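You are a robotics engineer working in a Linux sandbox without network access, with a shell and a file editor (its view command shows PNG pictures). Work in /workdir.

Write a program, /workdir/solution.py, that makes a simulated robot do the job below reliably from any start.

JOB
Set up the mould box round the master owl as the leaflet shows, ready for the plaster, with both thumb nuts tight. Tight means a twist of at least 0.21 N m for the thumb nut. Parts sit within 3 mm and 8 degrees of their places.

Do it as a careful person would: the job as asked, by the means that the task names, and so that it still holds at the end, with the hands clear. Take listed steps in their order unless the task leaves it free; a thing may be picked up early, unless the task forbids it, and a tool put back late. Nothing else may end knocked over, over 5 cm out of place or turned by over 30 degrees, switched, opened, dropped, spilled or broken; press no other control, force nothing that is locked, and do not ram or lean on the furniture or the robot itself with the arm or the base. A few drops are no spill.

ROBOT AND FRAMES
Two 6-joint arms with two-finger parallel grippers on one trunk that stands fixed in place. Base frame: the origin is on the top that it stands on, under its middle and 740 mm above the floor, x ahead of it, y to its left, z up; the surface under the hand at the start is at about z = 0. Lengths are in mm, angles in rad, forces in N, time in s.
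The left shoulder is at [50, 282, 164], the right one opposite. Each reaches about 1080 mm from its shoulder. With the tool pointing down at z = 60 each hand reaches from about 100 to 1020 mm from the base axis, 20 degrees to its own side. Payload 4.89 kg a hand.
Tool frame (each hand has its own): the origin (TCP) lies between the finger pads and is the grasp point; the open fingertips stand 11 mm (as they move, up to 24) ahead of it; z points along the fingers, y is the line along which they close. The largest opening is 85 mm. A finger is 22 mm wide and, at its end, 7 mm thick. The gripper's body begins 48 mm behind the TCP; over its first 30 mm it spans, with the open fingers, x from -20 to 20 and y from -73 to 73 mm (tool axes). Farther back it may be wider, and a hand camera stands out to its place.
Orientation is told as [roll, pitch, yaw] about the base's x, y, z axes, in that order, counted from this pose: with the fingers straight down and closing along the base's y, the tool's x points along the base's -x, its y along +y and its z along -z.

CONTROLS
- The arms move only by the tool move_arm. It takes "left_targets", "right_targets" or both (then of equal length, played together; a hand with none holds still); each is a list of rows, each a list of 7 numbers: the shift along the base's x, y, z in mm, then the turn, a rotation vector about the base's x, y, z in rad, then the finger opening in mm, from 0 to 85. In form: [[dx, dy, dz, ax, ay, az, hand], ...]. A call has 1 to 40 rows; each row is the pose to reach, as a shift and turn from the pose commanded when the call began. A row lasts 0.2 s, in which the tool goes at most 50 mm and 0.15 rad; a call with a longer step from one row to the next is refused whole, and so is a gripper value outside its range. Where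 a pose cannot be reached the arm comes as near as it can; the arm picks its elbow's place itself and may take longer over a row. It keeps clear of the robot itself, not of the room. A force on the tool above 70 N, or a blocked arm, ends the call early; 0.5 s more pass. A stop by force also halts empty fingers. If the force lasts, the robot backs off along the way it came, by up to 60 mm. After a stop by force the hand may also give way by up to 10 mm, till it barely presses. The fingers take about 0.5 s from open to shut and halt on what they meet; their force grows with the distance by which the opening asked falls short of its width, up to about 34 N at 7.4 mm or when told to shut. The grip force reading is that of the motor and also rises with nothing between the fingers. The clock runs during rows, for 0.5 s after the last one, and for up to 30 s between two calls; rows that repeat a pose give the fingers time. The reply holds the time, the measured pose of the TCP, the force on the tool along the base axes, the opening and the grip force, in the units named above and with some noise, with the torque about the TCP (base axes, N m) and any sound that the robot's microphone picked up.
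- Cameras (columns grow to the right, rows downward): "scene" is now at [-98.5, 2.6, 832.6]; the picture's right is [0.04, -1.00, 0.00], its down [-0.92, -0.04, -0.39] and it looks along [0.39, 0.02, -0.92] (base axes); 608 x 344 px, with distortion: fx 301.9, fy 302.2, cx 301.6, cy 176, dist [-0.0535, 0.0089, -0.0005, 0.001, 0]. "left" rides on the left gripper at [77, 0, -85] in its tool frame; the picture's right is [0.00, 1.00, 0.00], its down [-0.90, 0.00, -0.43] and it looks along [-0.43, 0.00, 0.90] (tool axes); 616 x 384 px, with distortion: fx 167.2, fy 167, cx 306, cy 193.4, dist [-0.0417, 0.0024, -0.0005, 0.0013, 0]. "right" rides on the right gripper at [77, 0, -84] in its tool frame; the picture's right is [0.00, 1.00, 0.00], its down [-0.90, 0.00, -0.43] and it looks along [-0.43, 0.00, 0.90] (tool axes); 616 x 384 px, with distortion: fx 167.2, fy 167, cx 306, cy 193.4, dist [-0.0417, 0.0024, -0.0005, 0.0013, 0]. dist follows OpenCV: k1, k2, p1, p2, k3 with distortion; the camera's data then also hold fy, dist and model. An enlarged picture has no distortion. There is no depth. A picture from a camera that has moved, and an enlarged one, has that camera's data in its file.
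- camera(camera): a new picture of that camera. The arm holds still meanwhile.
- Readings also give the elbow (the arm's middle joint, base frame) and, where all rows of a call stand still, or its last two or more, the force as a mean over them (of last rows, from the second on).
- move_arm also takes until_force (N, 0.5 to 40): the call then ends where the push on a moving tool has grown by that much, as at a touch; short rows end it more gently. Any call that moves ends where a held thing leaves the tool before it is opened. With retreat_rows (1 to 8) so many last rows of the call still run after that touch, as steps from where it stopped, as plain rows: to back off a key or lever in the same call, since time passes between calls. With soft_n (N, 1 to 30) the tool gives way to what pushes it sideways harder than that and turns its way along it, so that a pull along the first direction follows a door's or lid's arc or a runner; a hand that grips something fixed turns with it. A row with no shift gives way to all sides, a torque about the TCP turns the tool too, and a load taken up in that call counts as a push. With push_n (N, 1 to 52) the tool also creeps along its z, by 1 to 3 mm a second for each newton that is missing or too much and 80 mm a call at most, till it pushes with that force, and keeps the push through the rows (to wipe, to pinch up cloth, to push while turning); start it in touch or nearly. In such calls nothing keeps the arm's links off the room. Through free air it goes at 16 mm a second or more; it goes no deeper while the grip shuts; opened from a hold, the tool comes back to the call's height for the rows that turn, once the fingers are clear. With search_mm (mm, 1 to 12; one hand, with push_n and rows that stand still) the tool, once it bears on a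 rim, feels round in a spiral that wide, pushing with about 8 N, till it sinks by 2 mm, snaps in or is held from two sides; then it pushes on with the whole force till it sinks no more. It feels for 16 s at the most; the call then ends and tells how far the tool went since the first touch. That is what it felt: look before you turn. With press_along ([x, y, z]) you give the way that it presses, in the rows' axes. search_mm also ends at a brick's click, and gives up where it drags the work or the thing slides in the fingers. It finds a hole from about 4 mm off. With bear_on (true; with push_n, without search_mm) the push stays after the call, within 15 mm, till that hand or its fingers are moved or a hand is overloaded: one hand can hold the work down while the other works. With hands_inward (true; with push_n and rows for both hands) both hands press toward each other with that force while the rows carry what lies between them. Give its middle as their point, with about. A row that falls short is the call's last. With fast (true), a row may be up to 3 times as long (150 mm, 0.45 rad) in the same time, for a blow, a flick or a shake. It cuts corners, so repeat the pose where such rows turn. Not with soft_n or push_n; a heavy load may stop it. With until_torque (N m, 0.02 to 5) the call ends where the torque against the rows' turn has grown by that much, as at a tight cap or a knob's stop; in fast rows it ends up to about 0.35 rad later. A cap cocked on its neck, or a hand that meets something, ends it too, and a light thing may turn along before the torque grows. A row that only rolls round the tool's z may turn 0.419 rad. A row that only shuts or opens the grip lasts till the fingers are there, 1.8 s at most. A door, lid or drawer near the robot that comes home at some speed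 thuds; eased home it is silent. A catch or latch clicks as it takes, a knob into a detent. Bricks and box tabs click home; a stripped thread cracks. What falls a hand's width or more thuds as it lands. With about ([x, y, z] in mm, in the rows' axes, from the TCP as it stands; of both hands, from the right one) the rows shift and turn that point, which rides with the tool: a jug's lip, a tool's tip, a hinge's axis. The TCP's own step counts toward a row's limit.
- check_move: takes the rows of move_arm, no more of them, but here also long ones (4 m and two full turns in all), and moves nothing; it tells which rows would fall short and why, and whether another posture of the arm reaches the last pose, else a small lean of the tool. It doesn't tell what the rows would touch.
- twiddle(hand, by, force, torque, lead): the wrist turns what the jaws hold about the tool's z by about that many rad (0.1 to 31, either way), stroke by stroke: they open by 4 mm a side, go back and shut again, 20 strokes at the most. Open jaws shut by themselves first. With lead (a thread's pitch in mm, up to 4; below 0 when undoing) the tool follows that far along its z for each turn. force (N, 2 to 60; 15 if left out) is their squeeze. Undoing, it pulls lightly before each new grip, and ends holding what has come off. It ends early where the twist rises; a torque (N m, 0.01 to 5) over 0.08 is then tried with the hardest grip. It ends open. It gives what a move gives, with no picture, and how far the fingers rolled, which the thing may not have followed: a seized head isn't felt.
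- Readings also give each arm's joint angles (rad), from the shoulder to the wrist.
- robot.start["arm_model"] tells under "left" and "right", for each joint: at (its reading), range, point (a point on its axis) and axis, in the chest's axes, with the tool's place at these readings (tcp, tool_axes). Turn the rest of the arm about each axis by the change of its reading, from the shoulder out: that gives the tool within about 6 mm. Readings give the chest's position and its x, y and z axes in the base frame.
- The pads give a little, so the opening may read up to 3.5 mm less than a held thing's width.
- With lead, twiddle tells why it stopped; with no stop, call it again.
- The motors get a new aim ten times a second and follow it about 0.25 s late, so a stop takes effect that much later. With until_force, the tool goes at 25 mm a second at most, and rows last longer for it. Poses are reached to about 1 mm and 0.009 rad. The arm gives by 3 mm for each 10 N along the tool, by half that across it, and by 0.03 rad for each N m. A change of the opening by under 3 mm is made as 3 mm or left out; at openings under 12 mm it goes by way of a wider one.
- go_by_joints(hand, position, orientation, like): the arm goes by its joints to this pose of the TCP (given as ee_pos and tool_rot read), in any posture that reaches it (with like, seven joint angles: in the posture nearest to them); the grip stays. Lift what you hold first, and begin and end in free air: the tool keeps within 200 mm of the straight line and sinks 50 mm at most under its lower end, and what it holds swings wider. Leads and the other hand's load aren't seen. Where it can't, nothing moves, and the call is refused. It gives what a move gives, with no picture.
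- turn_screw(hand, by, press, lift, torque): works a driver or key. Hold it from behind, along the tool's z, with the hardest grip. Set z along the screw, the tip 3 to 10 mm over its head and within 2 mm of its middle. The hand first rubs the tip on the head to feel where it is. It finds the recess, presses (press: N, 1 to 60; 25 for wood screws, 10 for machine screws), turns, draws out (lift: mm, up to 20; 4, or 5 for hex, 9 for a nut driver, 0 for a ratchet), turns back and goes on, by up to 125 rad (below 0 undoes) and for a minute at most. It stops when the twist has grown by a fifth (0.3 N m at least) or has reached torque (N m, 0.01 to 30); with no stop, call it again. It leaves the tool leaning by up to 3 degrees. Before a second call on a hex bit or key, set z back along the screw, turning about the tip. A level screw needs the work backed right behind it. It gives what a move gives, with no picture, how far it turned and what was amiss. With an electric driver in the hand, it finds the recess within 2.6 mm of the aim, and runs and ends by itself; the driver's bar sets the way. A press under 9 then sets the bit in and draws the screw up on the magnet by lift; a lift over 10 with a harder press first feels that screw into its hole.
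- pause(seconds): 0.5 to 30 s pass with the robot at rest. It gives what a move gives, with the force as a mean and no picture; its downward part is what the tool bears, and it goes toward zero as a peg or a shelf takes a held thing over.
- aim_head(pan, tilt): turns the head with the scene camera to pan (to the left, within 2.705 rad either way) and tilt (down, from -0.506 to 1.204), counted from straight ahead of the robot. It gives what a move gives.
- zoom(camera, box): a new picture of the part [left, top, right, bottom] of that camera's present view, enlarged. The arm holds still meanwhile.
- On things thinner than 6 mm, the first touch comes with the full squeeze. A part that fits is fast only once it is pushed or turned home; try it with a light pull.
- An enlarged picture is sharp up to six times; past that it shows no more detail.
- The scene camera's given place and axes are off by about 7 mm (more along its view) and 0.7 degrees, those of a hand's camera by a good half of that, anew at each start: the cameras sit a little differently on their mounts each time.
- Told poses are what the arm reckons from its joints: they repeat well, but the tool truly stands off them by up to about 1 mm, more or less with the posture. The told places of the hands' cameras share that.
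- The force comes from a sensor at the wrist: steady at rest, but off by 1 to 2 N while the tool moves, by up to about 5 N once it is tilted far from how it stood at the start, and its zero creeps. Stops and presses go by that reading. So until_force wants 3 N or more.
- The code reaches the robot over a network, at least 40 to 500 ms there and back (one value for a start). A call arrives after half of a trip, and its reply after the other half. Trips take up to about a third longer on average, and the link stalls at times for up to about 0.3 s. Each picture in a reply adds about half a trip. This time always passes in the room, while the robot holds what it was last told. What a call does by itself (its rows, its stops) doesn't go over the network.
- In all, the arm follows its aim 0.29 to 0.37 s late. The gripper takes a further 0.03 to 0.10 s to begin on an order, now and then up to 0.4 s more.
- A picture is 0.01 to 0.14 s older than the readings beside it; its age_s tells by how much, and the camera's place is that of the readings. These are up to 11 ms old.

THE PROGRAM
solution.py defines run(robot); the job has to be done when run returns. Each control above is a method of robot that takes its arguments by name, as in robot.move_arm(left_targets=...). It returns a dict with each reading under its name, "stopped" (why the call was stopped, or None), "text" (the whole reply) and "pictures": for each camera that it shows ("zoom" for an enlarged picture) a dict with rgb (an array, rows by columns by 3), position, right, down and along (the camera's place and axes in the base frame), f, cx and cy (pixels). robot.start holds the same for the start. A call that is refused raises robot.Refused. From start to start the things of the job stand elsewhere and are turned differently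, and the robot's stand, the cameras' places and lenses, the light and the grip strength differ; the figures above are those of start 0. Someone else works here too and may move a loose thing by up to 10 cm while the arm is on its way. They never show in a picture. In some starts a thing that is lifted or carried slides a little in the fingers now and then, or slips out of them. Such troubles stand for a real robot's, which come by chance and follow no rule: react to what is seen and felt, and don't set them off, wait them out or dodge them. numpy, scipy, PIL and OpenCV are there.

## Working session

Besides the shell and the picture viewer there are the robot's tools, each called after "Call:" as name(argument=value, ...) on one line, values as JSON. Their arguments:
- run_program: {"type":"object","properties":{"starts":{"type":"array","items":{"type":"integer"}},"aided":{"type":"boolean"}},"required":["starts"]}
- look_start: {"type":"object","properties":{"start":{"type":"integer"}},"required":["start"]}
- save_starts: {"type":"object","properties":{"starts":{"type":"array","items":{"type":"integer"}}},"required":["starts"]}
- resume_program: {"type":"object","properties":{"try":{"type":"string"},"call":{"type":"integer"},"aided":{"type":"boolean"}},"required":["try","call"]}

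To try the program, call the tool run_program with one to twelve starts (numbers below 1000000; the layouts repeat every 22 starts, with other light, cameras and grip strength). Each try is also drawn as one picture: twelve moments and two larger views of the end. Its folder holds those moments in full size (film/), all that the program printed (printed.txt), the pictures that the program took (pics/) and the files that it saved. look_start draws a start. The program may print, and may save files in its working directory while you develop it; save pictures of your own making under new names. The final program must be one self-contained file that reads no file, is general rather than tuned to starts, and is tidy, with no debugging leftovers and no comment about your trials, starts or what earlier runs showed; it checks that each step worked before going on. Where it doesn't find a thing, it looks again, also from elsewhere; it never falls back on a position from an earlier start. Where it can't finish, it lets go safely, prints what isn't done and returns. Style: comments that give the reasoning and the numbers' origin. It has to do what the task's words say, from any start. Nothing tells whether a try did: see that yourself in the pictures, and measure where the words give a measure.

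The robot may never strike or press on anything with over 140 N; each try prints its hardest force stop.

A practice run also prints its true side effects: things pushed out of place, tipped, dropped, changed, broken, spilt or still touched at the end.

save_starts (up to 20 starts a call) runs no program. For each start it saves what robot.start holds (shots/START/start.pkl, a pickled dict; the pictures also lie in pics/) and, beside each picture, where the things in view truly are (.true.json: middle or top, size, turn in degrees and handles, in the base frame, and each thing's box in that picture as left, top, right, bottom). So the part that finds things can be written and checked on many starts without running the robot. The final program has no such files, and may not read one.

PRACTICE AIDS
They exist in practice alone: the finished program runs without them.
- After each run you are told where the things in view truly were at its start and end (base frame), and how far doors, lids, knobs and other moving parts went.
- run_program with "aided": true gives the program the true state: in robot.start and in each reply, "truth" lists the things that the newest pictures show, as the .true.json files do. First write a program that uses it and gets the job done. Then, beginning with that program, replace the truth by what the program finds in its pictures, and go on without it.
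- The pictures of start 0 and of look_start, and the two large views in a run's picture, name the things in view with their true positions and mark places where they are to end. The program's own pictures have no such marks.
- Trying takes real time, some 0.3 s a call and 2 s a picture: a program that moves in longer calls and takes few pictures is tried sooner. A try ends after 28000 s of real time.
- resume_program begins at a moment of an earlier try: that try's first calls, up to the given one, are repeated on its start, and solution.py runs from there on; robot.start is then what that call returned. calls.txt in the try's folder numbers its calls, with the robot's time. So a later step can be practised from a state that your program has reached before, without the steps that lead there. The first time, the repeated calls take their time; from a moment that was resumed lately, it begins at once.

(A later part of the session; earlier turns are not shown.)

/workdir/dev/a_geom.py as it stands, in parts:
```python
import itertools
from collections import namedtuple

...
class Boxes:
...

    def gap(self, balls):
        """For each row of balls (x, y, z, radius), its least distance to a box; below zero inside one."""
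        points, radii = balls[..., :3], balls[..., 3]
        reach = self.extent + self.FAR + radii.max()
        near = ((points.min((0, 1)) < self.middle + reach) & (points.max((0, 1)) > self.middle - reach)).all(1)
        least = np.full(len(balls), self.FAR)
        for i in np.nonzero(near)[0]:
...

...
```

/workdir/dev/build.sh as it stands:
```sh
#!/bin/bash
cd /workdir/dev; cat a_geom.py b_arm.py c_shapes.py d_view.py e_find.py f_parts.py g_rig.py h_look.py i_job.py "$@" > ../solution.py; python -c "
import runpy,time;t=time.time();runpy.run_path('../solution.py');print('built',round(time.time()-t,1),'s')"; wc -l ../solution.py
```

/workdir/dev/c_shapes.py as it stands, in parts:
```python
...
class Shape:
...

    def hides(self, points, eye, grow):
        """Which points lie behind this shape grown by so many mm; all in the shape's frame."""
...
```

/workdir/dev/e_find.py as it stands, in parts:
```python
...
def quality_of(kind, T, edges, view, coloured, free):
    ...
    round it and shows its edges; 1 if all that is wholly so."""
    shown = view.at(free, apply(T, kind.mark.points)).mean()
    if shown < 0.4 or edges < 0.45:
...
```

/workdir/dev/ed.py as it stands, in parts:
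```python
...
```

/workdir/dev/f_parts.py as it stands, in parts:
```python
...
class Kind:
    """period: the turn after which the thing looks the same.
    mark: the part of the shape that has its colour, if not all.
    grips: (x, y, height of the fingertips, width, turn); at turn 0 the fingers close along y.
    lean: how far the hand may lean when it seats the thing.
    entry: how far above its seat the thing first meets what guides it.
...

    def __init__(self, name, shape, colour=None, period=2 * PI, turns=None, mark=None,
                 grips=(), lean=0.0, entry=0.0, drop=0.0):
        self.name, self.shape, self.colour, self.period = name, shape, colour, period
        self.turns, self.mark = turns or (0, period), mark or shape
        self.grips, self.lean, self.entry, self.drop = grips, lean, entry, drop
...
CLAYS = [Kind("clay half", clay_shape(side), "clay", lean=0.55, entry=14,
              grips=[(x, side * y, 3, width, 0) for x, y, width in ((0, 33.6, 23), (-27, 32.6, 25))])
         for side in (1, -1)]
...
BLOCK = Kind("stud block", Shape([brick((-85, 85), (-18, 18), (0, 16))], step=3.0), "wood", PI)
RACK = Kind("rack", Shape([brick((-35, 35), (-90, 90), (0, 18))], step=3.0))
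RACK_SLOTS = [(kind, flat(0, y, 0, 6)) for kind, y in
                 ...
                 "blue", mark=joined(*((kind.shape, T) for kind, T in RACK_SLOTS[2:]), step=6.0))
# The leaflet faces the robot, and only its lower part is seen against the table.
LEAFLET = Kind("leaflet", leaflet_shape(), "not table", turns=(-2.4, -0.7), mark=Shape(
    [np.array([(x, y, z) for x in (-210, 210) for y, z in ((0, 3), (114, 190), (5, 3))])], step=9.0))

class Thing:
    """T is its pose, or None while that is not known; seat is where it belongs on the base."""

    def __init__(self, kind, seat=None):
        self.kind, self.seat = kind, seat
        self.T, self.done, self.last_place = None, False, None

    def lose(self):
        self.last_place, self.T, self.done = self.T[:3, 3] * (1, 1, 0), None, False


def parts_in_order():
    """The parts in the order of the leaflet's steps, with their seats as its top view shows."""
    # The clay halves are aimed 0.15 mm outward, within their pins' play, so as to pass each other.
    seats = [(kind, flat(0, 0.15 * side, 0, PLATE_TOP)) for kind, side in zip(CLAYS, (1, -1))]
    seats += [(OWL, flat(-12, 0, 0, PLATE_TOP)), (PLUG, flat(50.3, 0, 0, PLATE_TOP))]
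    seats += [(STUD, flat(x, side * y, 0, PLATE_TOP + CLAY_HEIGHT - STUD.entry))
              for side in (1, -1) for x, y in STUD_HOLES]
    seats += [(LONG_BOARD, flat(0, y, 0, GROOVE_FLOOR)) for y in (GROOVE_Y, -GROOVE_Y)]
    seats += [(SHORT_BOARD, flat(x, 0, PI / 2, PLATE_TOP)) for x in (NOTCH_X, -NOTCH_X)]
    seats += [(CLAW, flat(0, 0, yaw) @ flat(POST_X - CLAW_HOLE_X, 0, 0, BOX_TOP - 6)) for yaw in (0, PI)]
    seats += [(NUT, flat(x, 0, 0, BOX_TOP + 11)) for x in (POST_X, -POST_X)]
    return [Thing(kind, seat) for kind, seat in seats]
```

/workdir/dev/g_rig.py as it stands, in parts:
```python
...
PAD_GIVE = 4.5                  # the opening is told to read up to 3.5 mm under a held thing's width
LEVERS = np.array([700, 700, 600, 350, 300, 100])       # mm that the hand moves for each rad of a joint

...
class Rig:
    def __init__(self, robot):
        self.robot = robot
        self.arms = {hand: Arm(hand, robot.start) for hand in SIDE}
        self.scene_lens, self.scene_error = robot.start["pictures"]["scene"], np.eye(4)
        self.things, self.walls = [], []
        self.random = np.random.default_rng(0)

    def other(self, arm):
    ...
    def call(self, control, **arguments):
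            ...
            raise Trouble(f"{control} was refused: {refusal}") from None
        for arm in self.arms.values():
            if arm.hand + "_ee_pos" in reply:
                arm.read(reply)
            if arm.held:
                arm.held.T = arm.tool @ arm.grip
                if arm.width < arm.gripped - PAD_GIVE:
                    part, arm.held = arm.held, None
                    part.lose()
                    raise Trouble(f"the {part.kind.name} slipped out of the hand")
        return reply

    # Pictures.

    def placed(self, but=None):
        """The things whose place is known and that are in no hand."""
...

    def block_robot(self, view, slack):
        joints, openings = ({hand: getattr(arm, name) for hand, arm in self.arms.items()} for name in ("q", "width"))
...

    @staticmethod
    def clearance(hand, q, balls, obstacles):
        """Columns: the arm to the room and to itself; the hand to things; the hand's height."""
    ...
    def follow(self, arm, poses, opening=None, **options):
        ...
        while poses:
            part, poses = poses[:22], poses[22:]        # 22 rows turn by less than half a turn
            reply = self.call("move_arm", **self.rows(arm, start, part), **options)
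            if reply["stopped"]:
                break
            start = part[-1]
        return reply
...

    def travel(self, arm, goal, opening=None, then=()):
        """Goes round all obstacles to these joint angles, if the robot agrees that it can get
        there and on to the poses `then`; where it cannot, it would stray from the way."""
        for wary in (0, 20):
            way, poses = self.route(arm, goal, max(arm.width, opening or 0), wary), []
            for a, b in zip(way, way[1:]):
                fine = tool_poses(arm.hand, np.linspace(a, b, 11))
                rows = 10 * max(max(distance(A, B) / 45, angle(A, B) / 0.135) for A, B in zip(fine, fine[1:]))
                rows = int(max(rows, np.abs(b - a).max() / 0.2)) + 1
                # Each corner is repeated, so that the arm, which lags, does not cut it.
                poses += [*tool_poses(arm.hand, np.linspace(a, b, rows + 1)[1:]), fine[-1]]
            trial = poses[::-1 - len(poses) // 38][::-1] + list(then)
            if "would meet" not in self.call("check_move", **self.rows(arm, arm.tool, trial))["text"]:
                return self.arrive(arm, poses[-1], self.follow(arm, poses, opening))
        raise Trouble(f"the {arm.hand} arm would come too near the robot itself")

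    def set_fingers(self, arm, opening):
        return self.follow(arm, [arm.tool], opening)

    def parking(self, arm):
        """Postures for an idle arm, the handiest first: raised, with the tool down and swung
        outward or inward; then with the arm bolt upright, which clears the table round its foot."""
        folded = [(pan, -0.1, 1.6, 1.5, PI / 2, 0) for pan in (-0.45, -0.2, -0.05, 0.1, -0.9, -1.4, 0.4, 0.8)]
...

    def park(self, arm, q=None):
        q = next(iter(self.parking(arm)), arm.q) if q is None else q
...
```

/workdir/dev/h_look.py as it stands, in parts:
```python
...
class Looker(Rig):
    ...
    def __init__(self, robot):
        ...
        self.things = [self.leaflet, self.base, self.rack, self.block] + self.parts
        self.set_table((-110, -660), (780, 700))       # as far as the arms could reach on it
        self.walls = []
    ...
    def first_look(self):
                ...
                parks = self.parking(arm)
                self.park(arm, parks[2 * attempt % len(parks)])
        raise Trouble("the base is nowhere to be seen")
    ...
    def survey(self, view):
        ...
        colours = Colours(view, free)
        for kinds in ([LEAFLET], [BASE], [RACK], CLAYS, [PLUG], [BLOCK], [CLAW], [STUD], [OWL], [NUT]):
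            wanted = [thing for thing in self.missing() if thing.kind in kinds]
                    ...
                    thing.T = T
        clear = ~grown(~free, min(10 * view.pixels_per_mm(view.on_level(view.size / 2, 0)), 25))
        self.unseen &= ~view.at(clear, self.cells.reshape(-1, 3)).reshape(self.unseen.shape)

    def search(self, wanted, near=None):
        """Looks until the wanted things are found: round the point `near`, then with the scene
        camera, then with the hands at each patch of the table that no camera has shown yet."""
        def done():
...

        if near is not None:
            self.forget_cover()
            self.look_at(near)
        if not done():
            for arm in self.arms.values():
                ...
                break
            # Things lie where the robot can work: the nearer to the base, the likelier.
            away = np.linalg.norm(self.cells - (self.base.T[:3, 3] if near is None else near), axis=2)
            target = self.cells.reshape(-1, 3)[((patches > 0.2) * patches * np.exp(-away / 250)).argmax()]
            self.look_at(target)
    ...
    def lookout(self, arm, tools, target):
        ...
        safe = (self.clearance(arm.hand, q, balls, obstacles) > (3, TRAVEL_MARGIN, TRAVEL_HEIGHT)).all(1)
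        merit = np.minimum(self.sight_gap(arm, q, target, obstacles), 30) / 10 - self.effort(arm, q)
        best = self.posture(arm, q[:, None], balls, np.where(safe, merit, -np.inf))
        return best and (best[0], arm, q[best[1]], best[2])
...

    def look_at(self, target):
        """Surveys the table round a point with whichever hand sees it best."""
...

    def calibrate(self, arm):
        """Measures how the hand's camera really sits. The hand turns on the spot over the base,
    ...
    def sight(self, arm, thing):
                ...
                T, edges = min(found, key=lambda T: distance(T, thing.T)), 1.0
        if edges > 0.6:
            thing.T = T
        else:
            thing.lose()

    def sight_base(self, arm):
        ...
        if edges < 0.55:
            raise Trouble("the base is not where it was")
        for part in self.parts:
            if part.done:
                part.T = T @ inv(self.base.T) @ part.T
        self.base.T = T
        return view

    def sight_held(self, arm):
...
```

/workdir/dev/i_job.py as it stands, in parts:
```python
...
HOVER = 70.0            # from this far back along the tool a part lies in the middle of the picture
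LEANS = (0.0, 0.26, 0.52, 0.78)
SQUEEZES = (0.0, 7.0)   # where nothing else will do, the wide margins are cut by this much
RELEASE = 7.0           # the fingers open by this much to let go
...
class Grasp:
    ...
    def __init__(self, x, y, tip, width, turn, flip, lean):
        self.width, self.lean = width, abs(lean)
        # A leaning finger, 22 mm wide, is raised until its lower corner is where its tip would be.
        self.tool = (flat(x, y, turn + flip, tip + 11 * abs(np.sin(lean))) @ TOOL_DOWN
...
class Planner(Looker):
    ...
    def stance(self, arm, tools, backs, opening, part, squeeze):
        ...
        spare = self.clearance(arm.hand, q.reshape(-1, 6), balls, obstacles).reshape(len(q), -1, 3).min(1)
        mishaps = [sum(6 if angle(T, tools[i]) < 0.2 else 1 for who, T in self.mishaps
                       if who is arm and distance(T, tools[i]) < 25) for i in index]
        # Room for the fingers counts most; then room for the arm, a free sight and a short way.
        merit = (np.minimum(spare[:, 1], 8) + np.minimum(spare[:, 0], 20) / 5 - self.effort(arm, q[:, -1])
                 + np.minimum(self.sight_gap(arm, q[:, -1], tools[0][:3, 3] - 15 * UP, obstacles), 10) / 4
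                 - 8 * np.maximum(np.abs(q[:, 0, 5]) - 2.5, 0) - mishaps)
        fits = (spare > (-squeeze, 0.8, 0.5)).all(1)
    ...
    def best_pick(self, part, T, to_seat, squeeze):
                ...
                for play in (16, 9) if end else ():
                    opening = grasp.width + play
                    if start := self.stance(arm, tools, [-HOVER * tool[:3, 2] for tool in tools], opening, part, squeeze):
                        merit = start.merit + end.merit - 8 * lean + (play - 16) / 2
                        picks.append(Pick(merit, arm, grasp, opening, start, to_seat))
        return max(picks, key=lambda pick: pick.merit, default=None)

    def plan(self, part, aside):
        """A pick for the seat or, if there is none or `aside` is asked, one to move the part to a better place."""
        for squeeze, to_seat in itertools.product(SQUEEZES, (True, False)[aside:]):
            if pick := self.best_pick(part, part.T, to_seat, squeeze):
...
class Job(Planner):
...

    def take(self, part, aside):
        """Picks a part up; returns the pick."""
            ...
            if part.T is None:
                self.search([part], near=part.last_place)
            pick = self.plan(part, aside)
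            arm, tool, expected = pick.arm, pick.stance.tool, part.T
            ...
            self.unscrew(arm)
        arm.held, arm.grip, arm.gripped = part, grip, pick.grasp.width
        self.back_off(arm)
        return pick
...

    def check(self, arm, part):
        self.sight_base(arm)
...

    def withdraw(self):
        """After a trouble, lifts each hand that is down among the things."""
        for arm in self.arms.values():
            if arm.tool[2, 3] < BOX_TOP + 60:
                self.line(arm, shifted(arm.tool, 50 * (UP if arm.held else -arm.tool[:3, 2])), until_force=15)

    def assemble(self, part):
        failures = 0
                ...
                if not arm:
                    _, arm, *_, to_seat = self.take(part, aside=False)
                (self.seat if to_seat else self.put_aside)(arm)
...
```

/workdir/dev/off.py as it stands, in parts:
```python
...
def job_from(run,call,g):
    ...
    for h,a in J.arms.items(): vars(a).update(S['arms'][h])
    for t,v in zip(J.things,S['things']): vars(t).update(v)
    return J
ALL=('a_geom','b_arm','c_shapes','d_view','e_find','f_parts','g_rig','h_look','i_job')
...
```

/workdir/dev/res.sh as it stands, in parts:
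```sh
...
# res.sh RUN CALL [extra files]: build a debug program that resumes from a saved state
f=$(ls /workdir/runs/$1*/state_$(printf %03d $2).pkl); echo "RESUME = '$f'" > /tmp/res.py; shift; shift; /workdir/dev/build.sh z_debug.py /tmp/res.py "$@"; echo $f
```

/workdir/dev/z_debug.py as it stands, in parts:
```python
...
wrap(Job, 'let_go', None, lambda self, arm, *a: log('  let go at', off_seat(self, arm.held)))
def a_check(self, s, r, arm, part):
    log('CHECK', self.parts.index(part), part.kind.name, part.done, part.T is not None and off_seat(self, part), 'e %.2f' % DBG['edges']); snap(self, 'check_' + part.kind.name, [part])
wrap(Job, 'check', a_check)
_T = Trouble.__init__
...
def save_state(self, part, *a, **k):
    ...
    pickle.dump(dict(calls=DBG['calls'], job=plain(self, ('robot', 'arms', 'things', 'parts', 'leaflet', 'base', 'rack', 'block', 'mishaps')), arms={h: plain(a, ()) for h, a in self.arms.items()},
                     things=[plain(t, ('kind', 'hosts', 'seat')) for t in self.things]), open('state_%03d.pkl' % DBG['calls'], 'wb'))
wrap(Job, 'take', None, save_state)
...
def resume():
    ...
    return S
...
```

```bash
cd /workdir/dev; cat > /tmp/p.py <<'EOF'
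from ed import *
between('g_rig.py','# How far short of its own links','ROOM_MARGIN =','''# The robot stops by itself short of its own links, taking the hand as open whatever it holds.
# These balls and margins were fitted to what check_move allows.
GUARD = np.array([(0, 41, -6, 4), (0, -41, -6, 4), (0, 62, -66, 20), (0, -62, -66, 20),
                  (0, 0, -63, 35), (0, 0, -124, 52), (73, 0, -106, 14)], float)
LINK_MARGIN, LINK_MARGINS = 42.0, dict(foot=36.0, column=30.0, shoulder=15.0)
MAST_MARGIN, MAST_FOOT_MARGIN = 36.0, 20.0      # of the arm, and of the hand
''')
between('g_rig.py','def guarded(','class Arm','''def guarded(links_):
    return [(name, a, b, radius + LINK_MARGINS.get(name, LINK_MARGIN)) for name, a, b, radius in links_]


''')
between('g_rig.py','        links_, held = link_balls(parts[2:])','    # Ways from','''        tools = tool_poses(hand, q)
        links_, held, guard = link_balls(parts[2:]), carried(tools, balls), carried(tools, GUARD)
        own = np.minimum.reduce([link_gap(np.hstack([guard, link_balls(parts[7:])]), guarded(parts[:4])),
                                 Boxes(MAST).gap(link_balls(parts[3:6])) - MAST_MARGIN,
                                 Boxes(MAST[:1]).gap(guard) - MAST_FOOT_MARGIN])
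        wide = np.minimum.reduce([room.gap(links_), things.gap(links_), room.gap(held), link_gap(held, parts[:6]),
                                  (links_[..., 2] - links_[..., 3]).min(1)])
        return np.c_[np.minimum(own, wide - ROOM_MARGIN), things.gap(held),
                     (held[..., 2] - held[..., 3]).min(1)]

    def apart(self, arm, q, balls, other_q):
        """The clearance to the other arm when that stands at other_q."""
        other = self.other(arm)
        tools, its_tool = tool_poses(arm.hand, q), tool_poses(other.hand, other_q)
        body = np.hstack([link_balls(capsules(arm.hand, q)[2:]), carried(tools, GUARD)])
        held, its_links = carried(tools, balls), capsules(other.hand, other_q)
        its_balls = carried(its_tool, other.balls())[0]
        its_hand = Boxes([(its_tool[0] @ pose((20, 0, -60)), np.array([80.0, 75.0, 85.0]), False)]
                         + [box(*zip(its_balls[:, :3].min(0), its_balls[:, :3].max(0)))] * bool(other.held))
        return np.minimum.reduce([link_gap(body, guarded(its_links)), link_gap(held, its_links) - ROOM_MARGIN,
                                  its_hand.gap(np.hstack([body, held])) - LINK_MARGIN])

''')
EOF
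python /tmp/p.py; cat > u6.py <<'EOF'
from off import *
import re
load(*ALL)
D=pickle.load(open('../runs/019_start0/chk.pkl','rb'))
J=layout(0,globals()); J.walls=[]; obst=(Boxes([]),Boxes([]))
R=[]
for hand,B,w,t,q,oq in D:
    arm=J.arms[hand]; b=hand_balls(w)[:1]
    g=min(J.clearance(hand,q[None],b,obst)[0,0],J.apart(arm,q[None],b,oq)[0]); m='meet' in t
    R.append((g,m))
    if m and g>3 and 'row 1' not in t[:42]: print(round(g),hand,B[:3,3].round(),q.round(1),re.search(r'short by (\S+)',t)[1],{a[0]+'-'+c[0]:round(x) for a in capsules(hand,q)[5:8] for c in capsules(hand,q)[:4] if (x:=link_gap(link_balls([a]),[c])[0])<60})
R=np.array(R); print(' '.join('%d:%d/%d'%(lo,R[(R[:,0]>=lo)&(R[:,0]<lo+4),1].sum(),((R[:,0]>=lo)&(R[:,0]<lo+4)).sum()) for lo in range(-24,40,4)))
EOF
python u6.py
```

```text
18 left [ 179. -347.   46.] [ 1.1  0.8  1.7  3.1  1.1 -0.6] 11.0 {'fore-upper': 41}
11 left [ 163. -370.   29.] [1.2 0.8 1.3 2.3 1.4 2.4] 62.0 {'fore-upper': 41}
18 left [ 179. -398.   26.] [1.1 0.9 1.3 2.3 1.1 1.9] 17.0 {'fore-upper': 41}
15 left [ 236. -453.   32.] [ 1.2  1.   1.4  3.1  1.4 -0.2] 32.0 {'fore-upper': 41}
7 left [ 169. -351.   41.] [1.2 0.9 1.  1.7 1.4 0.8] 42.0 {'fore-upper': 41}
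18 left [ 184. -406.   46.] [1.1 0.9 1.5 3.  1.  2.5] 42.0 {'fore-upper': 41}
18 left [ 213. -388.   28.] [ 1.2  0.8  1.5  2.8  1.4 -0.4] 18.0 {'fore-upper': 41}
18 left [ 113. -301.   27.] [ 1.1  0.7  1.5  2.1  1.1 -1.8] 46.0 {'fore-upper': 41}
17 left [ 196. -382.   29.] [1.2 0.9 1.  1.9 1.3 1.4] 20.0 {'fore-upper': 41}
17 left [ 160. -323.   34.] [ 1.2  0.8  1.2  1.9  1.4 -2.2] 34.0 {'fore-upper': 41}
18 left [ 158. -355.   46.] [ 1.1  1.1  0.8  1.3  1.  -2.4] 34.0 {'fore-upper': 41}
18 left [ 192. -450.   36.] [1.1 1.  1.1 2.4 0.8 1.9] 27.0 {'fore-upper': 41}
5 left [ 211. -363.   37.] [ 1.2  0.9  1.1  2.   1.6 -0. ] 6.0 {'fore-upper': 41}
5 left [ 154. -312.   49.] [1.3 0.7 1.3 2.1 1.6 2.8] 21.0 {'fore-upper': 41}
18 left [ 160. -368.   37.] [1.1 0.8 1.6 2.7 0.9 2.1] 24.0 {'fore-upper': 41}
12 left [ 218. -503.   25.] [1.2 1.1 0.9 2.4 1.2 2.4] 21.0 {'fore-upper': 41}
8 left [ 153. -302.   45.] [1.3 0.7 1.4 2.1 1.6 2.7] 63.0 {'fore-upper': 41}
18 left [ 135. -333.   37.] [ 1.1  0.8  1.3  1.9  1.1 -1.9] 30.0 {'fore-upper': 41}
18 left [ 137. -307.   43.] [ 1.1  0.8  1.2  1.7  1.2 -2.3] 45.0 {'fore-upper': 41}
13 left [ 201. -333.   28.] [1.2 0.8 1.2 2.1 1.6 0.4] 10.0 {'fore-upper': 41}
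15 left [ 174. -380.   46.] [1.2 0.8 1.3 2.3 1.4 2.4] 44.0 {'fore-upper': 41}
18 left [ 195. -423.   26.] [1.1 0.9 1.2 2.4 1.1 2.1] 13.0 {'fore-upper': 41}
4 left [ 174. -345.   42.] [1.2 0.8 1.2 2.  1.6 1.1] 89.0 {'fore-upper': 41}
18 left [ 172. -509.   29.] [1.1 1.2 0.6 1.9 0.8 1.7] 31.0 {'fore-upper': 41}
8 left [ 230. -388.   45.] [1.2 0.8 1.4 2.8 1.7 0.2] 4.0 {'fore-upper': 41}
18 left [ 180. -427.   32.] [1.1 0.9 1.4 2.9 1.  2.4] 52.0 {'fore-upper': 41}
8 left [ 195. -342.   32.] [1.2 0.8 1.2 2.  1.6 0.2] 87.0 {'fore-upper': 41}
15 left [ 192. -330.   47.] [1.2 0.8 1.3 2.  1.6 1.6] 87.0 {'fore-upper': 41}
17 left [ 161. -369.   36.] [ 1.2  1.   0.8  1.5  1.2 -2.3] 51.0 {'fore-upper': 41}
18 left [ 108. -298.   42.] [ 1.1  0.7  1.6  2.4  1.1 -1.4] 14.0 {'fore-upper': 41}
16 left [ 188. -373.   32.] [1.2 0.9 1.1 1.9 1.3 1.3] 34.0 {'fore-upper': 41}
10 left [ 173. -484.   43.] [ 1.2  1.1  0.8  2.1  1.1 -1.2] 52.0 {'fore-upper': 41}
18 left [ 155. -362.   32.] [ 1.1  1.   0.9  1.6  1.1 -2.2] 53.0 {'fore-upper': 41}
13 left [ 211. -463.   42.] [ 1.2  1.   1.3  3.   1.3 -0.3] 59.0 {'fore-upper': 41}
18 left [ 165. -324.   26.] [ 1.2  0.7  1.7  2.9  1.4 -0.2] 20.0 {'fore-upper': 41}
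18 left [ 181. -302.   37.] [1.2 0.7 1.4 2.1 1.6 0.2] 7.0 {'fore-upper': 41}
4 left [ 191. -351.   35.] [ 1.2  0.8  1.2  2.   1.6 -0.6] 8.0 {'fore-upper': 41}
18 left [ 197. -383.   33.] [ 1.1  0.8  1.5  2.7  1.2 -0.6] 11.0 {'fore-upper': 41}
18 left [ 110. -293.   49.] [ 1.2  0.7  1.4  1.9  1.1 -2. ] 42.0 {'fore-upper': 41}
18 left [ 212. -491.   35.] [1.1 1.  1.2 2.9 1.1 2.6] 35.0 {'fore-upper': 41}
10 left [ 133. -315.   44.] [ 1.2  0.8  1.3  1.9  1.3 -2.1] 63.0 {'fore-upper': 41}
18 left [ 142. -276.   42.] [1.2 0.8 1.3 1.8 1.5 0.5] 8.0 {'fore-upper': 41}
15 left [ 198. -327.   32.] [1.2 0.8 1.3 2.1 1.6 0.3] 13.0 {'fore-upper': 41}
14 left [ 163. -319.   35.] [1.3 0.7 1.6 2.5 1.6 0.1] 52.0 {'fore-upper': 41}
11 left [ 167. -473.   29.] [ 1.2  1.1  0.7  1.9  1.1 -1.5] 61.0 {'fore-upper': 41}
10 left [ 138. -277.   44.] [1.3 0.7 1.5 2.1 1.6 0.7] 4.0 {'fore-upper': 41}
18 left [ 174. -357.   38.] [1.2 0.8 1.4 2.3 1.4 2.2] 37.0 {'fore-upper': 41}
18 left [ 200. -392.   44.] [1.2 0.9 1.  2.  1.3 1.6] 13.0 {'fore-upper': 41}
18 right [ 124. -248.   36.] [ 0.2 -0.4  2.7  1.8  1.5  0.1] 39.0 {'fore-upper': 40}
18 right [ 201. -449.   49.] [-0.1 -0.2  2.7  2.   2.2  2.3] 21.0 {'fore-upper': 40}
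18 right [ 163. -271.   46.] [-0.  -0.4  2.7  1.7  1.5  0.1] 31.0 {'fore-upper': 40}
18 right [ 259. -388.   42.] [-0.6 -0.5  2.7  1.9  1.5  0.1] 35.0 {'fore-column': 58, 'fore-upper': 40, 'wrist1-column': 58, 'wrist2-upper': 60}
17 right [ 269. -458.   32.] [-1.4 -0.2  2.7  1.7  1.3  0.3] 30.0 {'fore-upper': 40}
18 right [  85. -186.   44.] [ 0.4 -0.5  2.7  1.8  1.3  0.6] 89.0 {'fore-column': 57, 'fore-upper': 40, 'wrist1-column': 57, 'wrist2-upper': 59}
18 right [ 150. -334.   25.] [-0.2 -0.2  2.7  1.7  1.7 -0.1] 23.0 {'fore-upper': 40}
18 right [ 140. -240.   36.] [ 0.2 -0.3  2.7  1.8  1.5  0.2] 17.0 {'fore-upper': 40}
18 right [ 162. -491.   31.] [-1.4 -0.1  2.6  1.7  1.8 -0.2] 14.0 {'fore-upper': 40}
18 right [ 127. -521.   32.] [-1.8 -0.2  2.6  1.7  1.8 -0.2] 21.0 {'fore-upper': 40}
9 right [ 167. -390.   46.] [-0.3 -0.5  2.7  1.8  1.9  2.6] 44.0 {'fore-column': 51, 'fore-upper': 40, 'wrist1-column': 50, 'wrist2-upper': 55}
3 right [ 260. -531.   46.] [-1.1 -0.6  2.8  2.2  1.6 -1.7] 4.0 {'fore-column': 35, 'fore-shoulder': 54, 'fore-upper': 40, 'wrist1-column': 34, 'wrist1-shoulder': 50, 'wrist1-upper': 46, 'wrist2-shoulder': 44, 'wrist2-upper': 37}
5 right [ 151. -345.   41.] [ 0.4 -0.5  2.8  1.9  2.  -0.8] 37.0 {'fore-column': 35, 'fore-shoulder': 53, 'fore-upper': 40, 'wrist1-column': 34, 'wrist1-shoulder': 49, 'wrist1-upper': 46, 'wrist2-shoulder': 46, 'wrist2-upper': 39}
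18 right [  92. -300.   37.] [ 1.1 -0.2  2.7  1.9  2.1  2.6] 14.0 {'fore-upper': 40}
7 right [ 158. -498.   43.] [-1.  -0.5  2.8  2.   2.  -0.9] 32.0 {'fore-column': 37, 'fore-shoulder': 56, 'fore-upper': 40, 'wrist1-column': 37, 'wrist1-shoulder': 51, 'wrist1-upper': 48, 'wrist2-shoulder': 48, 'wrist2-upper': 41}
18 right [  78. -299.   31.] [ 1.3 -0.1  2.7  1.9  2.1 -0.6] 31.0 {'fore-upper': 40}
18 right [  78. -291.   42.] [ 0.6 -0.2  2.6  1.7  1.7 -0.2] 13.0 {'fore-upper': 41}
3 right [ 273. -303.   33.] [-0.1 -0.4  2.8  2.4  1.6  2.6] 4.0 {'fore-column': 38, 'fore-shoulder': 54, 'fore-upper': 40, 'wrist1-column': 37, 'wrist1-shoulder': 50, 'wrist1-upper': 47, 'wrist2-shoulder': 44, 'wrist2-upper': 37}
18 right [ 168. -375.   45.] [ 0.1 -0.2  2.6  1.8  2.  -0.5] 16.0 {'fore-upper': 40}
5 right [ 153. -275.   28.] [ 0.2 -0.6  2.8  2.   1.6  2.9] 4.0 {'fore-column': 35, 'fore-shoulder': 54, 'fore-upper': 40, 'wrist1-column': 35, 'wrist1-shoulder': 50, 'wrist1-upper': 47, 'wrist2-shoulder': 47, 'wrist2-upper': 39}
18 right [ 215. -484.   36.] [-1.5 -0.2  2.6  1.7  1.5  0.1] 27.0 {'fore-upper': 40}
3 right [ 208. -590.   48.] [-1.5 -0.6  2.8  2.2  1.6  0.5] 4.0 {'fore-column': 34, 'fore-shoulder': 53, 'fore-upper': 40, 'wrist1-column': 34, 'wrist1-shoulder': 49, 'wrist1-upper': 46, 'wrist2-shoulder': 44, 'wrist2-upper': 37}
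18 right [ 171. -507.   46.] [-1.7 -0.2  2.6  1.6  1.6 -0.1] 17.0 {'fore-upper': 40}
18 right [ 158. -485.   26.] [-0.7 -0.1  2.7  1.9  2.1 -0.6] 30.0 {'fore-upper': 40}
4 right [ 236. -279.   49.] [ 0.  -0.6  2.8  2.2  1.6 -1.2] 4.0 {'fore-column': 35, 'fore-shoulder': 54, 'fore-upper': 40, 'wrist1-column': 34, 'wrist1-shoulder': 50, 'wrist1-upper': 46, 'wrist2-shoulder': 45, 'wrist2-upper': 38}
18 right [ 177. -263.   43.] [ 0.2 -0.5  2.7  1.9  1.6  0. ] 30.0 {'fore-column': 60, 'fore-upper': 40, 'wrist1-column': 59}
18 right [  55. -211.   31.] [ 0.8 -0.4  2.7  2.   1.5  0.2] 20.0 {'fore-column': 54, 'fore-upper': 40, 'wrist1-column': 54, 'wrist2-upper': 55}
16 right [ 128. -223.   50.] [ 0.1 -0.5  2.7  1.7  1.4  0.4] 27.0 {'fore-upper': 40}
18 right [ 206. -540.   39.] [-1.5 -0.5  2.7  1.9  1.6 -0. ] 46.0 {'fore-column': 52, 'fore-upper': 40, 'wrist1-column': 51, 'wrist2-upper': 55}
18 right [ 64. -61.  48.] [ 1.2 -0.   2.5  2.4  1.6 -0.4] 13.0 {'fore-upper': 41}
18 right [-11. -96.  25.] [1.7 0.1 2.6 2.8 2.1 1.4] 24.0 {'fore-upper': 41}
18 right [ 40. -90.  49.] [ 1.2 -0.1  2.6  2.4  1.6  0.3] 13.0 {'fore-upper': 41}
11 right [-33. -87.  49.] [ 1.  -0.2  2.8  2.6  1.1 -1.5] 17.0 {'fore-column': 50, 'fore-upper': 40, 'wrist1-column': 49, 'wrist1-shoulder': 59, 'wrist1-upper': 55, 'wrist2-shoulder': 51, 'wrist2-upper': 45}
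18 right [   8. -101.   34.] [1.6 0.1 2.7 3.1 2.  1. ] 6.0 {'fore-upper': 40, 'wrist2-upper': 60}
18 right [  36. -110.   32.] [1.7 0.2 2.5 2.5 2.3 1.9] 4.0 {'fore-upper': 41}
18 right [ -3. -92.  42.] [ 1.3 -0.1  2.6  2.5  1.6  1.1] 89.0 {'fore-upper': 41}
18 right [-39. -90.  42.] [ 1.3 -0.1  2.6  2.5  1.3  1.7] 23.0 {'fore-upper': 40}
18 right [96.  6. 31.] [ 0.7  0.2  2.7  3.   0.8 -1.5] 11.0 {'fore-upper': 40}
18 right [80. 35. 49.] [ 0.9  0.2  2.3  2.4  1.1 -1.8] 7.0 {'fore-upper': 41}
-24:6/6 -20:4/4 -16:5/7 -12:8/10 -8:36/40 -4:38/43 0:40/48 4:11/49 8:14/46 12:10/44 16:57/514 20:0/0 24:0/0 28:0/0 32:0/0 36:0/0Traceback (most recent call last):
  File "/tmp/p.py", line 1, in <module>
    from ed import *
ModuleNotFoundError: No module named 'ed'
```

```bash
cd /workdir/dev; PYTHONPATH=. python /tmp/p.py; python u6.py | tail -14 | cut -c1-250
```

```text
4 left [ 179. -347.   46.] [ 1.1  0.8  1.7  3.1  1.1 -0.6] 11.0 {'fore-upper': 41}
-24:14/14 -20:15/15 -16:51/53 -12:60/62 -8:51/58 -4:18/57 0:5/50 4:1/66 8:0/66 12:0/58 16:0/298 20:0/0 24:0/0 28:0/0 32:0/0 36:0/0
```

```bash
cd /workdir/dev; cat > /tmp/p.py <<'EOF'
from ed import *
between('g_rig.py','    def travel(','    def set_fingers','''    def travel(self, arm, goal, opening=None, then=()):
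        """Goes round all obstacles to these joint angles. The robot has to agree to each stretch,
        and to the poses `then` after the last, since it strays from a way that it cannot follow."""
        for wary in (0, 20):
            way, poses = self.route(arm, goal, max(arm.width, opening or 0), wary), []
            for a, b in zip(way, way[1:]):
                fine = tool_poses(arm.hand, np.linspace(a, b, 11))
                rows = 10 * max(max(distance(A, B) / 45, angle(A, B) / 0.135) for A, B in zip(fine, fine[1:]))
                rows = int(max(rows, np.abs(b - a).max() / 0.2)) + 1
                # Each corner is repeated, so that the arm, which lags, does not cut it.
                poses += [*tool_poses(arm.hand, np.linspace(a, b, rows + 1)[1:]), fine[-1]]
            while self.allowed(arm, (poses + list(then))[:ROWS]):
                stretch, poses = poses[:ROWS], poses[ROWS:]
                self.arrive(arm, stretch[-1], self.follow(arm, stretch, opening))
                if not poses:
                    return
        raise Trouble(f"the {arm.hand} arm would come too near the robot itself")

    def allowed(self, arm, poses):
        return "would meet" not in self.call("check_move", **self.rows(arm, arm.tool, poses))["text"]

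''')
sub('g_rig.py','''            part, poses = poses[:22], poses[22:]        # 22 rows turn by less than half a turn
            reply = self.call("move_arm", **self.rows(arm, start, part), **options)
            if reply["stopped"]:
                break
            start = part[-1]''','''            stretch, poses = poses[:ROWS], poses[ROWS:]
            reply = self.call("move_arm", **self.rows(arm, start, stretch), **options)
            if reply["stopped"]:
                break
            start = stretch[-1]''',
'LEVERS = np','ROWS = 22                       # to a call: they turn by less than half a turn, where rotation vectors jump\nLEVERS = np')
between('g_rig.py','    def park(',None,'''    def park(self, arm, *clear_of):
        """Parks an arm clear of the other one, as that stands now and in the postures `clear_of`."""
        parks = self.parking(arm)
        for other_q in (self.other(arm).q, *clear_of):
            parks = parks[self.apart(arm, parks, arm.balls(), other_q) > 0] if len(parks) else parks
        for q in parks[:1]:
            self.reach(arm, q)

    def park_both(self):
        """An arm may have to wait for the other before it can take its handiest park."""
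        for hand in (*SIDE, *SIDE):
            self.park(self.arms[hand])

    def reach(self, arm, q):
        if np.abs(q - arm.q).max() > 0.03:
            self.travel(arm, q)

    def go(self, arm, q, park, opening=None, then=()):
        """Sends the other arm to `park` and this one to q; if this one is in the way, it yields first."""
        if self.apart(arm, arm.q[None], arm.balls(), park)[0] < 0:
            self.park(arm, park)
        self.reach(self.other(arm), park)
        self.travel(arm, q, opening, then)
''')
sub('h_look.py','self.park(arm, parks[2 * attempt % len(parks)])','self.reach(arm, parks[2 * attempt % len(parks)])',
'''            for arm in self.arms.values():
                self.park(arm)
            self.survey(''','''            self.park_both()
            self.survey(''')
sub('c_shapes.py','    def hides(self','''    def gap(self, balls):
        """The least distance of balls (x, y, z, radius) from the shape's faces."""
        return min(((balls[:, :3] @ planes[:, :3].T + planes[:, 3]).max(1) - balls[:, 3]).min()
                   for planes in self.planes)

    def hides(self''')
sub('f_parts.py','''              grips=[(x, side * y, 3, width, 0) for x, y, width in ((0, 33.6, 23), (-27, 32.6, 25))])''',
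'''              grips=[(0, side * 33.6, 3, 23, 0), (-27, side * 32.6, 3, 25, 0), (49.7, side * 12.5, 3, 38.4, PI / 2)])''',
'''    mark: the part of the shape that has its colour, if not all.
''','''    mark: the part of the shape that has its colour, if not all.
    in_view: the share of it that can be seen against the table.
''','turns=None, mark=None,','turns=None, mark=None, in_view=1.0,',
'self.turns, self.mark = turns or (0, period), mark or shape','self.turns, self.mark, self.in_view = turns or (0, period), mark or shape, in_view',
'turns=(-2.4, -0.7), mark','turns=(-2.4, -0.7), in_view=0.7, mark')
sub('e_find.py','shown = view.at(free, apply(T, kind.mark.points)).mean()','shown = min(view.at(free, apply(T, kind.mark.points)).mean() / kind.in_view, 1)')
sub('i_job.py','LEANS = (0.0, 0.26, 0.52, 0.78)','LEANS = (0.0, 0.26, 0.52, 0.78, 1.0)','SQUEEZES = (0.0, 7.0)','SQUEEZES = (0.0, 5.0)',
'''                    opening = grasp.width + play
                    if start :=''','''                    opening = grasp.width + play
                    if kind.shape.gap(carried(grasp.tool[None], hand_balls(opening))[0]) < 0.8:
                        continue
                    if start :=''',
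'''    def plan(self, part, aside):
        """A pick for the seat or, if there is none or `aside` is asked, one to move the part to a better place."""
        for squeeze, to_seat in itertools.product(SQUEEZES, (True, False)[aside:]):''','''    def plan(self, part):
        """A pick for the seat or, if there is none, one to move the part to a better place."""
        for squeeze, to_seat in itertools.product(SQUEEZES, (True, False)):''',
'def take(self, part, aside):','def take(self, part):','self.plan(part, aside)','self.plan(part)','self.take(part, aside=False)','self.take(part)',
'''        for arm in self.arms.values():
            self.park(arm)


def run''','''        self.park_both()


def run''')
EOF
PYTHONPATH=. python /tmp/p.py; cat > cov.py <<'EOF'
from off import *
load(*ALL)
for s in eval(sys.argv[1]):
    J=layout(s,globals()); out=[]; t0=time.time()
    for part in J.parts:
        if part.T is None: out.append('?'); part.T=J.seat_of(part); continue
        try:
            p=J.plan(part); out.append(p.arm.hand[0].upper()+('%d'%round(p.grasp.lean/.26) if p.grasp.lean else '')+('' if p.to_seat else 'a'))
        except Trouble as e: out.append('FAIL(%s %d %d)'%(part.kind.name,*part.T[:2,3]))
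        part.T=J.seat_of(part)
    print(s,' '.join(out),'%.0fs'%(time.time()-t0))
EOF
python cov.py 'range(12)'; python - <<'EOF'
from off import *
load(*ALL)
J=job_from('018_start6',87,globals()); p=J.plan(J.parts[1]); print(p.merit,p.arm.hand,p.grasp.lean,p.grasp.width,p.opening,p.to_seat,p.stance.park)
for k in (*CLAYS[:1],OWL,PLUG,STUD,LONG_BOARD,SHORT_BOARD,CLAW,NUT):
    for g in k.grips: print(k.name,g,[[round(k.shape.gap(carried(Grasp(*g,0,l).tool[None],hand_balls(g[3]+pl))[0])) for l in (-1,-.52,0,.52,1)] for pl in (9,16)])
EOF
```

```text
0 R L R L R R R R L L R R L L1 R L 6s
1 L R1 R L1a R L R L ? ? ? ? R L R R 6s
2 L L L R L R L L L L L R R R R L 5s
3 R R R L R L R R L L L L R L R ? 5s
4 L R L R L R R1a R L L L L L1 ? L1a R 5s
5 L R R L R L R R L L L L R L R L2a 8s
6 L ? L L1a L R L L L L L L R L R L 5s
7 R R R R L R L R R R R R R L1 ? ? 4s
8 L L R ? L R L ? L L L L L ? R R 4s
9 L L R L L R R L L L L L L ? R R 5s
10 L L L L L L L ? L L L L R ? R R 5s
11 R ? R L R R R L L L L L L L1 L R 5s
21.935729863111977 right 0.52 38.4 54.4 False [-0.05 -0.1   1.6   1.5   1.57  0.  ]
clay half (0, 33.6, 3, 23, 0) [[2, 3, 4, 4, 1], [4, 7, 7, 7, 2]]
clay half (-27, 32.6, 3, 25, 0) [[-1, 2, 4, 4, 4], [0, 5, 7, 7, 5]]
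clay half (49.7, 12.5, 3, 38.4, 1.5707963267948966) [[4, 4, 2, -3, -5], [7, 5, 1, -3, -5]]
owl (9, 0, 10, 39.2, 0) [[5, 4, 4, 4, 3], [8, 8, 7, 8, 6]]
plug (-4, 0, 17.5, 25.4, 0) [[6, 5, 5, 4, 2], [10, 9, 8, 7, 5]]
plug (0, 0, 17.5, 36.6, 1.5707963267948966) [[4, 4, 4, 4, 4], [8, 8, 8, 8, 8]]
stud (0, 0, 11.7, 14.8, 0) [[6, 5, 4, 5, 6], [9, 8, 8, 8, 9]]
long board (0, 0, 48, 8, 0) [[4, 4, 4, 4, 4], [8, 8, 8, 8, 8]]
long board (35, 0, 48, 8, 0) [[-2, 4, 4, 4, 4], [-2, 8, 8, 8, 8]]
short board (26, 0, 40, 8, 0) [[4, 4, 4, 4, 4], [8, 8, 8, 8, 8]]
claw (3, 0, 7.5, 24, 0) [[4, 4, 4, 4, 4], [8, 8, 8, 8, 8]]
claw (0, 0, 7.5, 54, 1.5707963267948966) [[4, 4, 4, 4, 4], [8, 8, 8, 8, 8]]
thumb nut (0, 0, 6.5, 29.1, 0) [[4, 4, 4, 4, 4], [8, 8, 8, 8, 8]]
```

```bash
cd /workdir/dev; cat > /tmp/p.py <<'EOF'
from ed import *
between('f_parts.py','RACK = Kind(','# The leaflet faces','''RACK = Kind("rack", Shape([brick((-35, 35), (-90, 90), (0, 18))], step=3.0), "wood", PI)
RACK_SLOTS = [flat(0, y, 0, 6) for y in (69, 23, -23, -69)]     # the long boards, then the short ones
''')
between('f_parts.py','class Thing:','def parts_in_order','''class Thing:
    """T is its pose, or None while that is not known; seat is where it belongs on the base.
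    A board in the rack and a part in its seat ride on that `host`, at the pose `berth`."""

    def __init__(self, kind, seat=None):
        self.kind, self.seat = kind, seat
        self.T = self.last_place = self.host = self.berth = None

    @property
    def done(self):
        return self.host is not None and self.host.kind is BASE


def loaded(host, riders):
    """The kind of thing that the base or the rack makes with what rides on it.
    The white boards are too like the table, so the rack is found by the blue ones."""
    shape = joined((host.kind.shape, np.eye(4)), *((part.kind.shape, part.berth) for part in riders), step=3.0)
    blue = [(part.kind.shape, part.berth) for part in riders if part.kind is SHORT_BOARD]
    if host.kind is RACK and blue:
        return Kind("rack", shape, "blue", mark=joined(*blue, step=6.0))
    return Kind(host.kind.name, shape, "not table")


''')
sub('g_rig.py','''                    part, arm.held = arm.held, None
                    part.lose()
''','''                    part, arm.held = arm.held, None
                    self.lose(part)
''','''    # Pictures.

    def placed(''','''    # What is known of the things.

    def riders(self, host):
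        return [thing for thing in self.things if thing.host is host]

    def place(self, thing, T):
        thing.T = T
        for rider in self.riders(thing):
            rider.T = None if T is None else T @ rider.berth

    def lose(self, thing):
        thing.last_place, thing.host = thing.T[:3, 3] * (1, 1, 0), None
        self.place(thing, None)

    def placed(''','''    def block_robot(''','''    # Pictures.

    def block_robot(''')
sub('h_look.py','''        self.set_table((-110''','''        boards = [part for part in self.parts if part.kind in (LONG_BOARD, SHORT_BOARD)]
        for board, slot in zip(boards, RACK_SLOTS):
            board.host, board.berth = self.rack, slot
        self.set_table((-110''')
between('h_look.py','        for kinds in ([LEAFLET]','        clear = ~grown','''        for kinds in ([LEAFLET], [BASE], [RACK], [SHORT_BOARD], CLAYS, [PLUG], [BLOCK], [CLAW], [STUD], [OWL],
                      [LONG_BOARD], [NUT]):
            wanted = [thing for thing in self.missing() if thing.kind in kinds and not thing.host]
            riders = self.riders(wanted[0]) if wanted else []
            sought = [loaded(wanted[0], riders)] if riders else kinds
            for _, kind, T in spot(sought, len(wanted), view, colours, free, self.occluders()):
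                if thing := next((thing for thing in wanted if thing.T is None and (riders or thing.kind is kind)), None):
                    self.place(thing, T)
''')
sub('h_look.py','''        if edges > 0.6:
            thing.T = T
        else:
            thing.lose()
''','''        host = thing.host
        if edges > 0.6:
            thing.T = T
        elif host and self.find_again(host) > 8:
            return
        else:
            self.lose(thing)

    def find_again(self, host):
        """Looks whether the base or the rack has been moved; returns by how much."""
        before = host.T
        self.lose(host)
        try:
            self.search([host], anew=True)
        finally:
            found = before if host.T is None else host.T
            # Under its load the base looks much the same from both ends; nobody turns it round.
            found = found @ flat(0, 0, PI * (host is self.base and angle(found, before) > PI / 2))
            self.place(host, found)
        return np.abs(apply(found, host.kind.shape.cloud) - apply(before, host.kind.shape.cloud)).max()
''','''            raise Trouble("the base is not where it was")
        for part in self.parts:
            if part.done:
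                part.T = T @ inv(self.base.T) @ part.T
        self.base.T = T
        return view
''','''            self.mishaps.append((arm, arm.tool))
            self.withdraw()
            self.find_again(self.base)
            raise Trouble("the base was not seen where it had been")
        self.place(self.base, T)
''','''    def search(self, wanted, near=None):
        """Looks until the wanted things are found: round the point `near`, then with the scene
        camera, then with the hands at each patch of the table that no camera has shown yet."""''','''    def search(self, wanted, near=None, anew=False):
        """Looks until the wanted things are found: round the point `near`, then with the scene
        camera, then with the hands at each patch of the table that no camera has shown yet."""''',
'''        if near is not None:
            self.forget_cover()
            self.look_at(near)
''','''        if anew:
            self.forget_cover()
        if near is not None:
            self.look_at(near)
''','''            away = np.linalg.norm(self.cells - (self.base.T[:3, 3] if near is None else near), axis=2)
''','''            likely = self.base.T[:3, 3] if wanted[0].last_place is None else wanted[0].last_place
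            away = np.linalg.norm(self.cells - likely, axis=2)
''','            # Things lie where the robot can work: the nearer to the base, the likelier.','            # The nearer to where a thing was last seen, or else to the base, the likelier.')
sub('g_rig.py','''        self.things, self.walls = [], []
''','''        self.things, self.walls = [], []
        self.mishaps = []       # (arm, tool pose) at which something went wrong
''','''    def parking(self''','''    def withdraw(self):
        """Lifts each hand that is down among the things."""
        for arm in self.arms.values():
            if arm.tool[2, 3] < BOX_TOP + 60:
                self.line(arm, shifted(arm.tool, 50 * (UP if arm.held else -arm.tool[:3, 2])), until_force=15)

    def parking(self''')
sub('i_job.py','''    def __init__(self, robot):
        super().__init__(robot)
        self.mishaps = []       # (arm, tool pose) at which something went wrong

''','','self.search([part], near=part.last_place)','self.search([part], part.last_place, anew=True)',
'''        arm.held, arm.grip, arm.gripped = part, grip, pick.grasp.width
''','''        arm.held, arm.grip, arm.gripped, part.host = part, grip, pick.grasp.width, None
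''','''        self.width, self.lean = width, abs(lean)
''','''        self.width, self.lean, self.point = width, abs(lean), np.array([x, y])
''','''                        merit = start.merit + end.merit - 8 * lean + (play - 16) / 2
''','''                        # A part swivels less when it is held upright and near its middle.
                        swivel = 8 * lean + np.linalg.norm(grasp.point - kind.shape.middle[:2]) / 20
                        merit = start.merit + end.merit - swivel + (play - 16) / 2
''')
between('i_job.py','    def check(self',None,'''    def sits(self, arm, part):
        """Whether the part is seen in its seat; None if too little of it is seen to tell."""
        view = self.hand_view(arm, around(part, 6))
        seat = part.kind.like(self.seat_of(part), part.T)
        spin = 0.1 if part.kind is NUT else 0.03
        T, edges = best_fit(part.kind.shape, [seat, part.T, seat @ flat(0, 0, 2 * spin)], view,
                            (1.5, 1.5, 1.0, 0.03, 0.03, spin), 2.5, self.occluders(part), seat)
        if edges < 0.4:
            return None
        part.T, part.berth, seat = T, inv(self.base.T) @ T, part.kind.like(seat, T)
        # A little under the 3 mm and 8 degrees that are allowed, since sight errs too.
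        return distance(T, seat) < 2.4 and angle(T, seat) < 0.11

    def look_over(self, part):
        """Takes a hand to where it sees a part on the base from elsewhere; returns that arm."""
        self.mishaps += [(arm, arm.tool) for arm in self.arms.values()]
        arm = self.look_from_above(apply(part.T, part.kind.shape.middle), (120, 160))
        self.sight_base(arm)
        return arm

    def check(self, arm, part):
        self.sight_base(arm)
        if not (self.sits(arm, part) or self.sits(self.look_over(part), part)):
            raise Trouble(f"the {part.kind.name} is not in its place")
        part.host = self.base

    def holder(self):
        return next((arm for arm in self.arms.values() if arm.held), None)

    def assemble(self, part):
        """Seats a part. After every third failure it is set down and taken afresh."""
        failures = 0
        for attempt in range(14):
            try:
                if failures:
                    self.withdraw()
                arm, to_seat = self.holder(), failures % 3 != 2
                if not arm:
                    _, arm, *_, to_seat = self.take(part)
                (self.seat if to_seat else self.put_aside)(arm)
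                if part.done:
                    return
            except Trouble as trouble:
                print(f"Trying again: {trouble}.")
                failures += 1
                if failures > 3 or "not found" in str(trouble): raise
        raise Trouble(f"the {part.kind.name} could not be seated")

    def prepare(self):
        self.first_look()
        for i, arm in enumerate(self.arms.values()):
            base, flip = retried(self.calibrate, arm)
            if i == 0:
                self.align_scene(base, flip)
            if self.missing():
                self.survey(self.scene_view(self.table_corners()))
        if self.missing():
            retried(self.search, self.parts)

    def finish(self):
        """Sets down whatever is still held, on a free place or else right where it is, and parks."""
        for step in (self.withdraw, self.set_down, self.lower, self.withdraw, self.park_both):
            with contextlib.suppress(Trouble):
                step()

    def set_down(self):
        if arm := self.holder():
            self.put_aside(arm)

    def lower(self):
        if arm := self.holder():
            self.line(arm, shifted(arm.tool, -arm.held.T[2, 3] * UP), until_force=4)
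            self.let_go(arm)

    def run(self):
        try:
            self.prepare()
            for part in self.parts:
                if not part.done:
                    self.assemble(part)
        except Trouble as trouble:
            print(f"Stopped: {trouble}.")
        finally:
            self.finish()
        left = [part.kind.name for part in self.parts if not part.done]
        print(f"Not in place: {', '.join(left)}." if left else "The mould box is set up, with both thumb nuts tight.")


def retried(step, *arguments):
    for _ in range(2):
        try:
            return step(*arguments)
        except Trouble as trouble:
            print(f"Trying again: {trouble}.")
    return step(*arguments)


def run(robot):
    Job(robot).run()
''')
sub('a_geom.py','import itertools\n','import contextlib\nimport itertools\n')
between('h_look.py','    def look_at(','    def calibrate','''    def look_from_above(self, target, heights):
        """Takes whichever hand sees a point best to one of these heights over it; returns that arm."""
        # The camera looks 25 degrees past the fingers, and they hide what is beyond 40.
        tools = [flat(*target[:2], yaw, target[2]) @ pose((77 - back * height, 0, height)) @ TOOL_DOWN
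                 for yaw in np.arange(12) * PI / 6 for height in heights for back in (0.1, 0.65)]
        choices = [choice for arm in self.arms.values() if (choice := self.lookout(arm, tools, target))]
        if not choices:
            raise Trouble("no hand can look there")
        _, arm, q, park = max(choices, key=lambda choice: choice[0])
        self.go(arm, q, park)
        return arm

    def look_at(self, target):
        """Surveys the table round a point, if a hand can get to see it."""
        with contextlib.suppress(Trouble):
            self.survey(self.hand_view(self.look_from_above(target, (180, 280)), ring(*target, 190)))

''')
sub('h_look.py','''        merit = np.minimum(self.sight_gap(arm, q, target, obstacles), 30) / 10 - self.effort(arm, q)
''','''        merit = (np.minimum(self.sight_gap(arm, q, target, obstacles), 30) / 10 - self.effort(arm, q)
                 - self.ill_luck(arm, tool_poses(arm.hand, q), 90))
''','''    @staticmethod
    def effort(''','''    def ill_luck(self, arm, tools, radius):
        """A cost for each tool pose: high if something went wrong at one like it, low if just near it."""
        return np.array([sum(6 if angle(T, tool) < 0.2 else 1 for who, T in self.mishaps
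                             if who is arm and distance(T, tool) < radius) for tool in tools])

    @staticmethod
    def effort(''')
sub('i_job.py','''        mishaps = [sum(6 if angle(T, tools[i]) < 0.2 else 1 for who, T in self.mishaps
                       if who is arm and distance(T, tools[i]) < 25) for i in index]
''','','- 2.5, 0) - mishaps)','- 2.5, 0) - self.ill_luck(arm, np.array(tools)[index], 45))')
sub('z_debug.py',"things=[plain(t, ('kind', 'hosts', 'seat')) for t in self.things])","things=[dict(plain(t, ('kind', 'seat')), host=t.host and self.things.index(t.host)) for t in self.things])",
"        for t, v in zip(self.things, S['things']): vars(t).update(v)\n","        for t, v in zip(self.things, S['things']): vars(t).update(v, host=v['host'] and self.things[v['host']])\n",
"""def a_check(self, s, r, arm, part):
    log('CHECK', self.parts.index(part), part.kind.name, part.done,""","""def a_check(self, s, r, arm, part):
    log('CHECK', self.parts.index(part), part.kind.name, r,""","wrap(Job, 'check', a_check)","wrap(Job, 'sits', a_check)")
sub('off.py',"    for t,v in zip(J.things,S['things']): vars(t).update(v)\n","    for t,v in zip(J.things,S['things']): vars(t).update(v,host=v.get('host') and J.things[v['host']])\n")
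EOF
PYTHONPATH=. python /tmp/p.py; ./build.sh z_debug.py; python u1.py 018_start7 | head -3; python -m pyflakes ../solution.py 2>&1 | head
```

```text
built 0.6 s
1951 ../solution.py
018_start7
   [519.  81.] -87.5 q 0.69 edges 0.68 shown 0.71 cover 0.99 spill 0.28
   [519.  81.] -87.5 q 0.69 edges 0.68 shown 0.71 cover 0.99 spill 0.28
python3.13: No module named pyflakes
```

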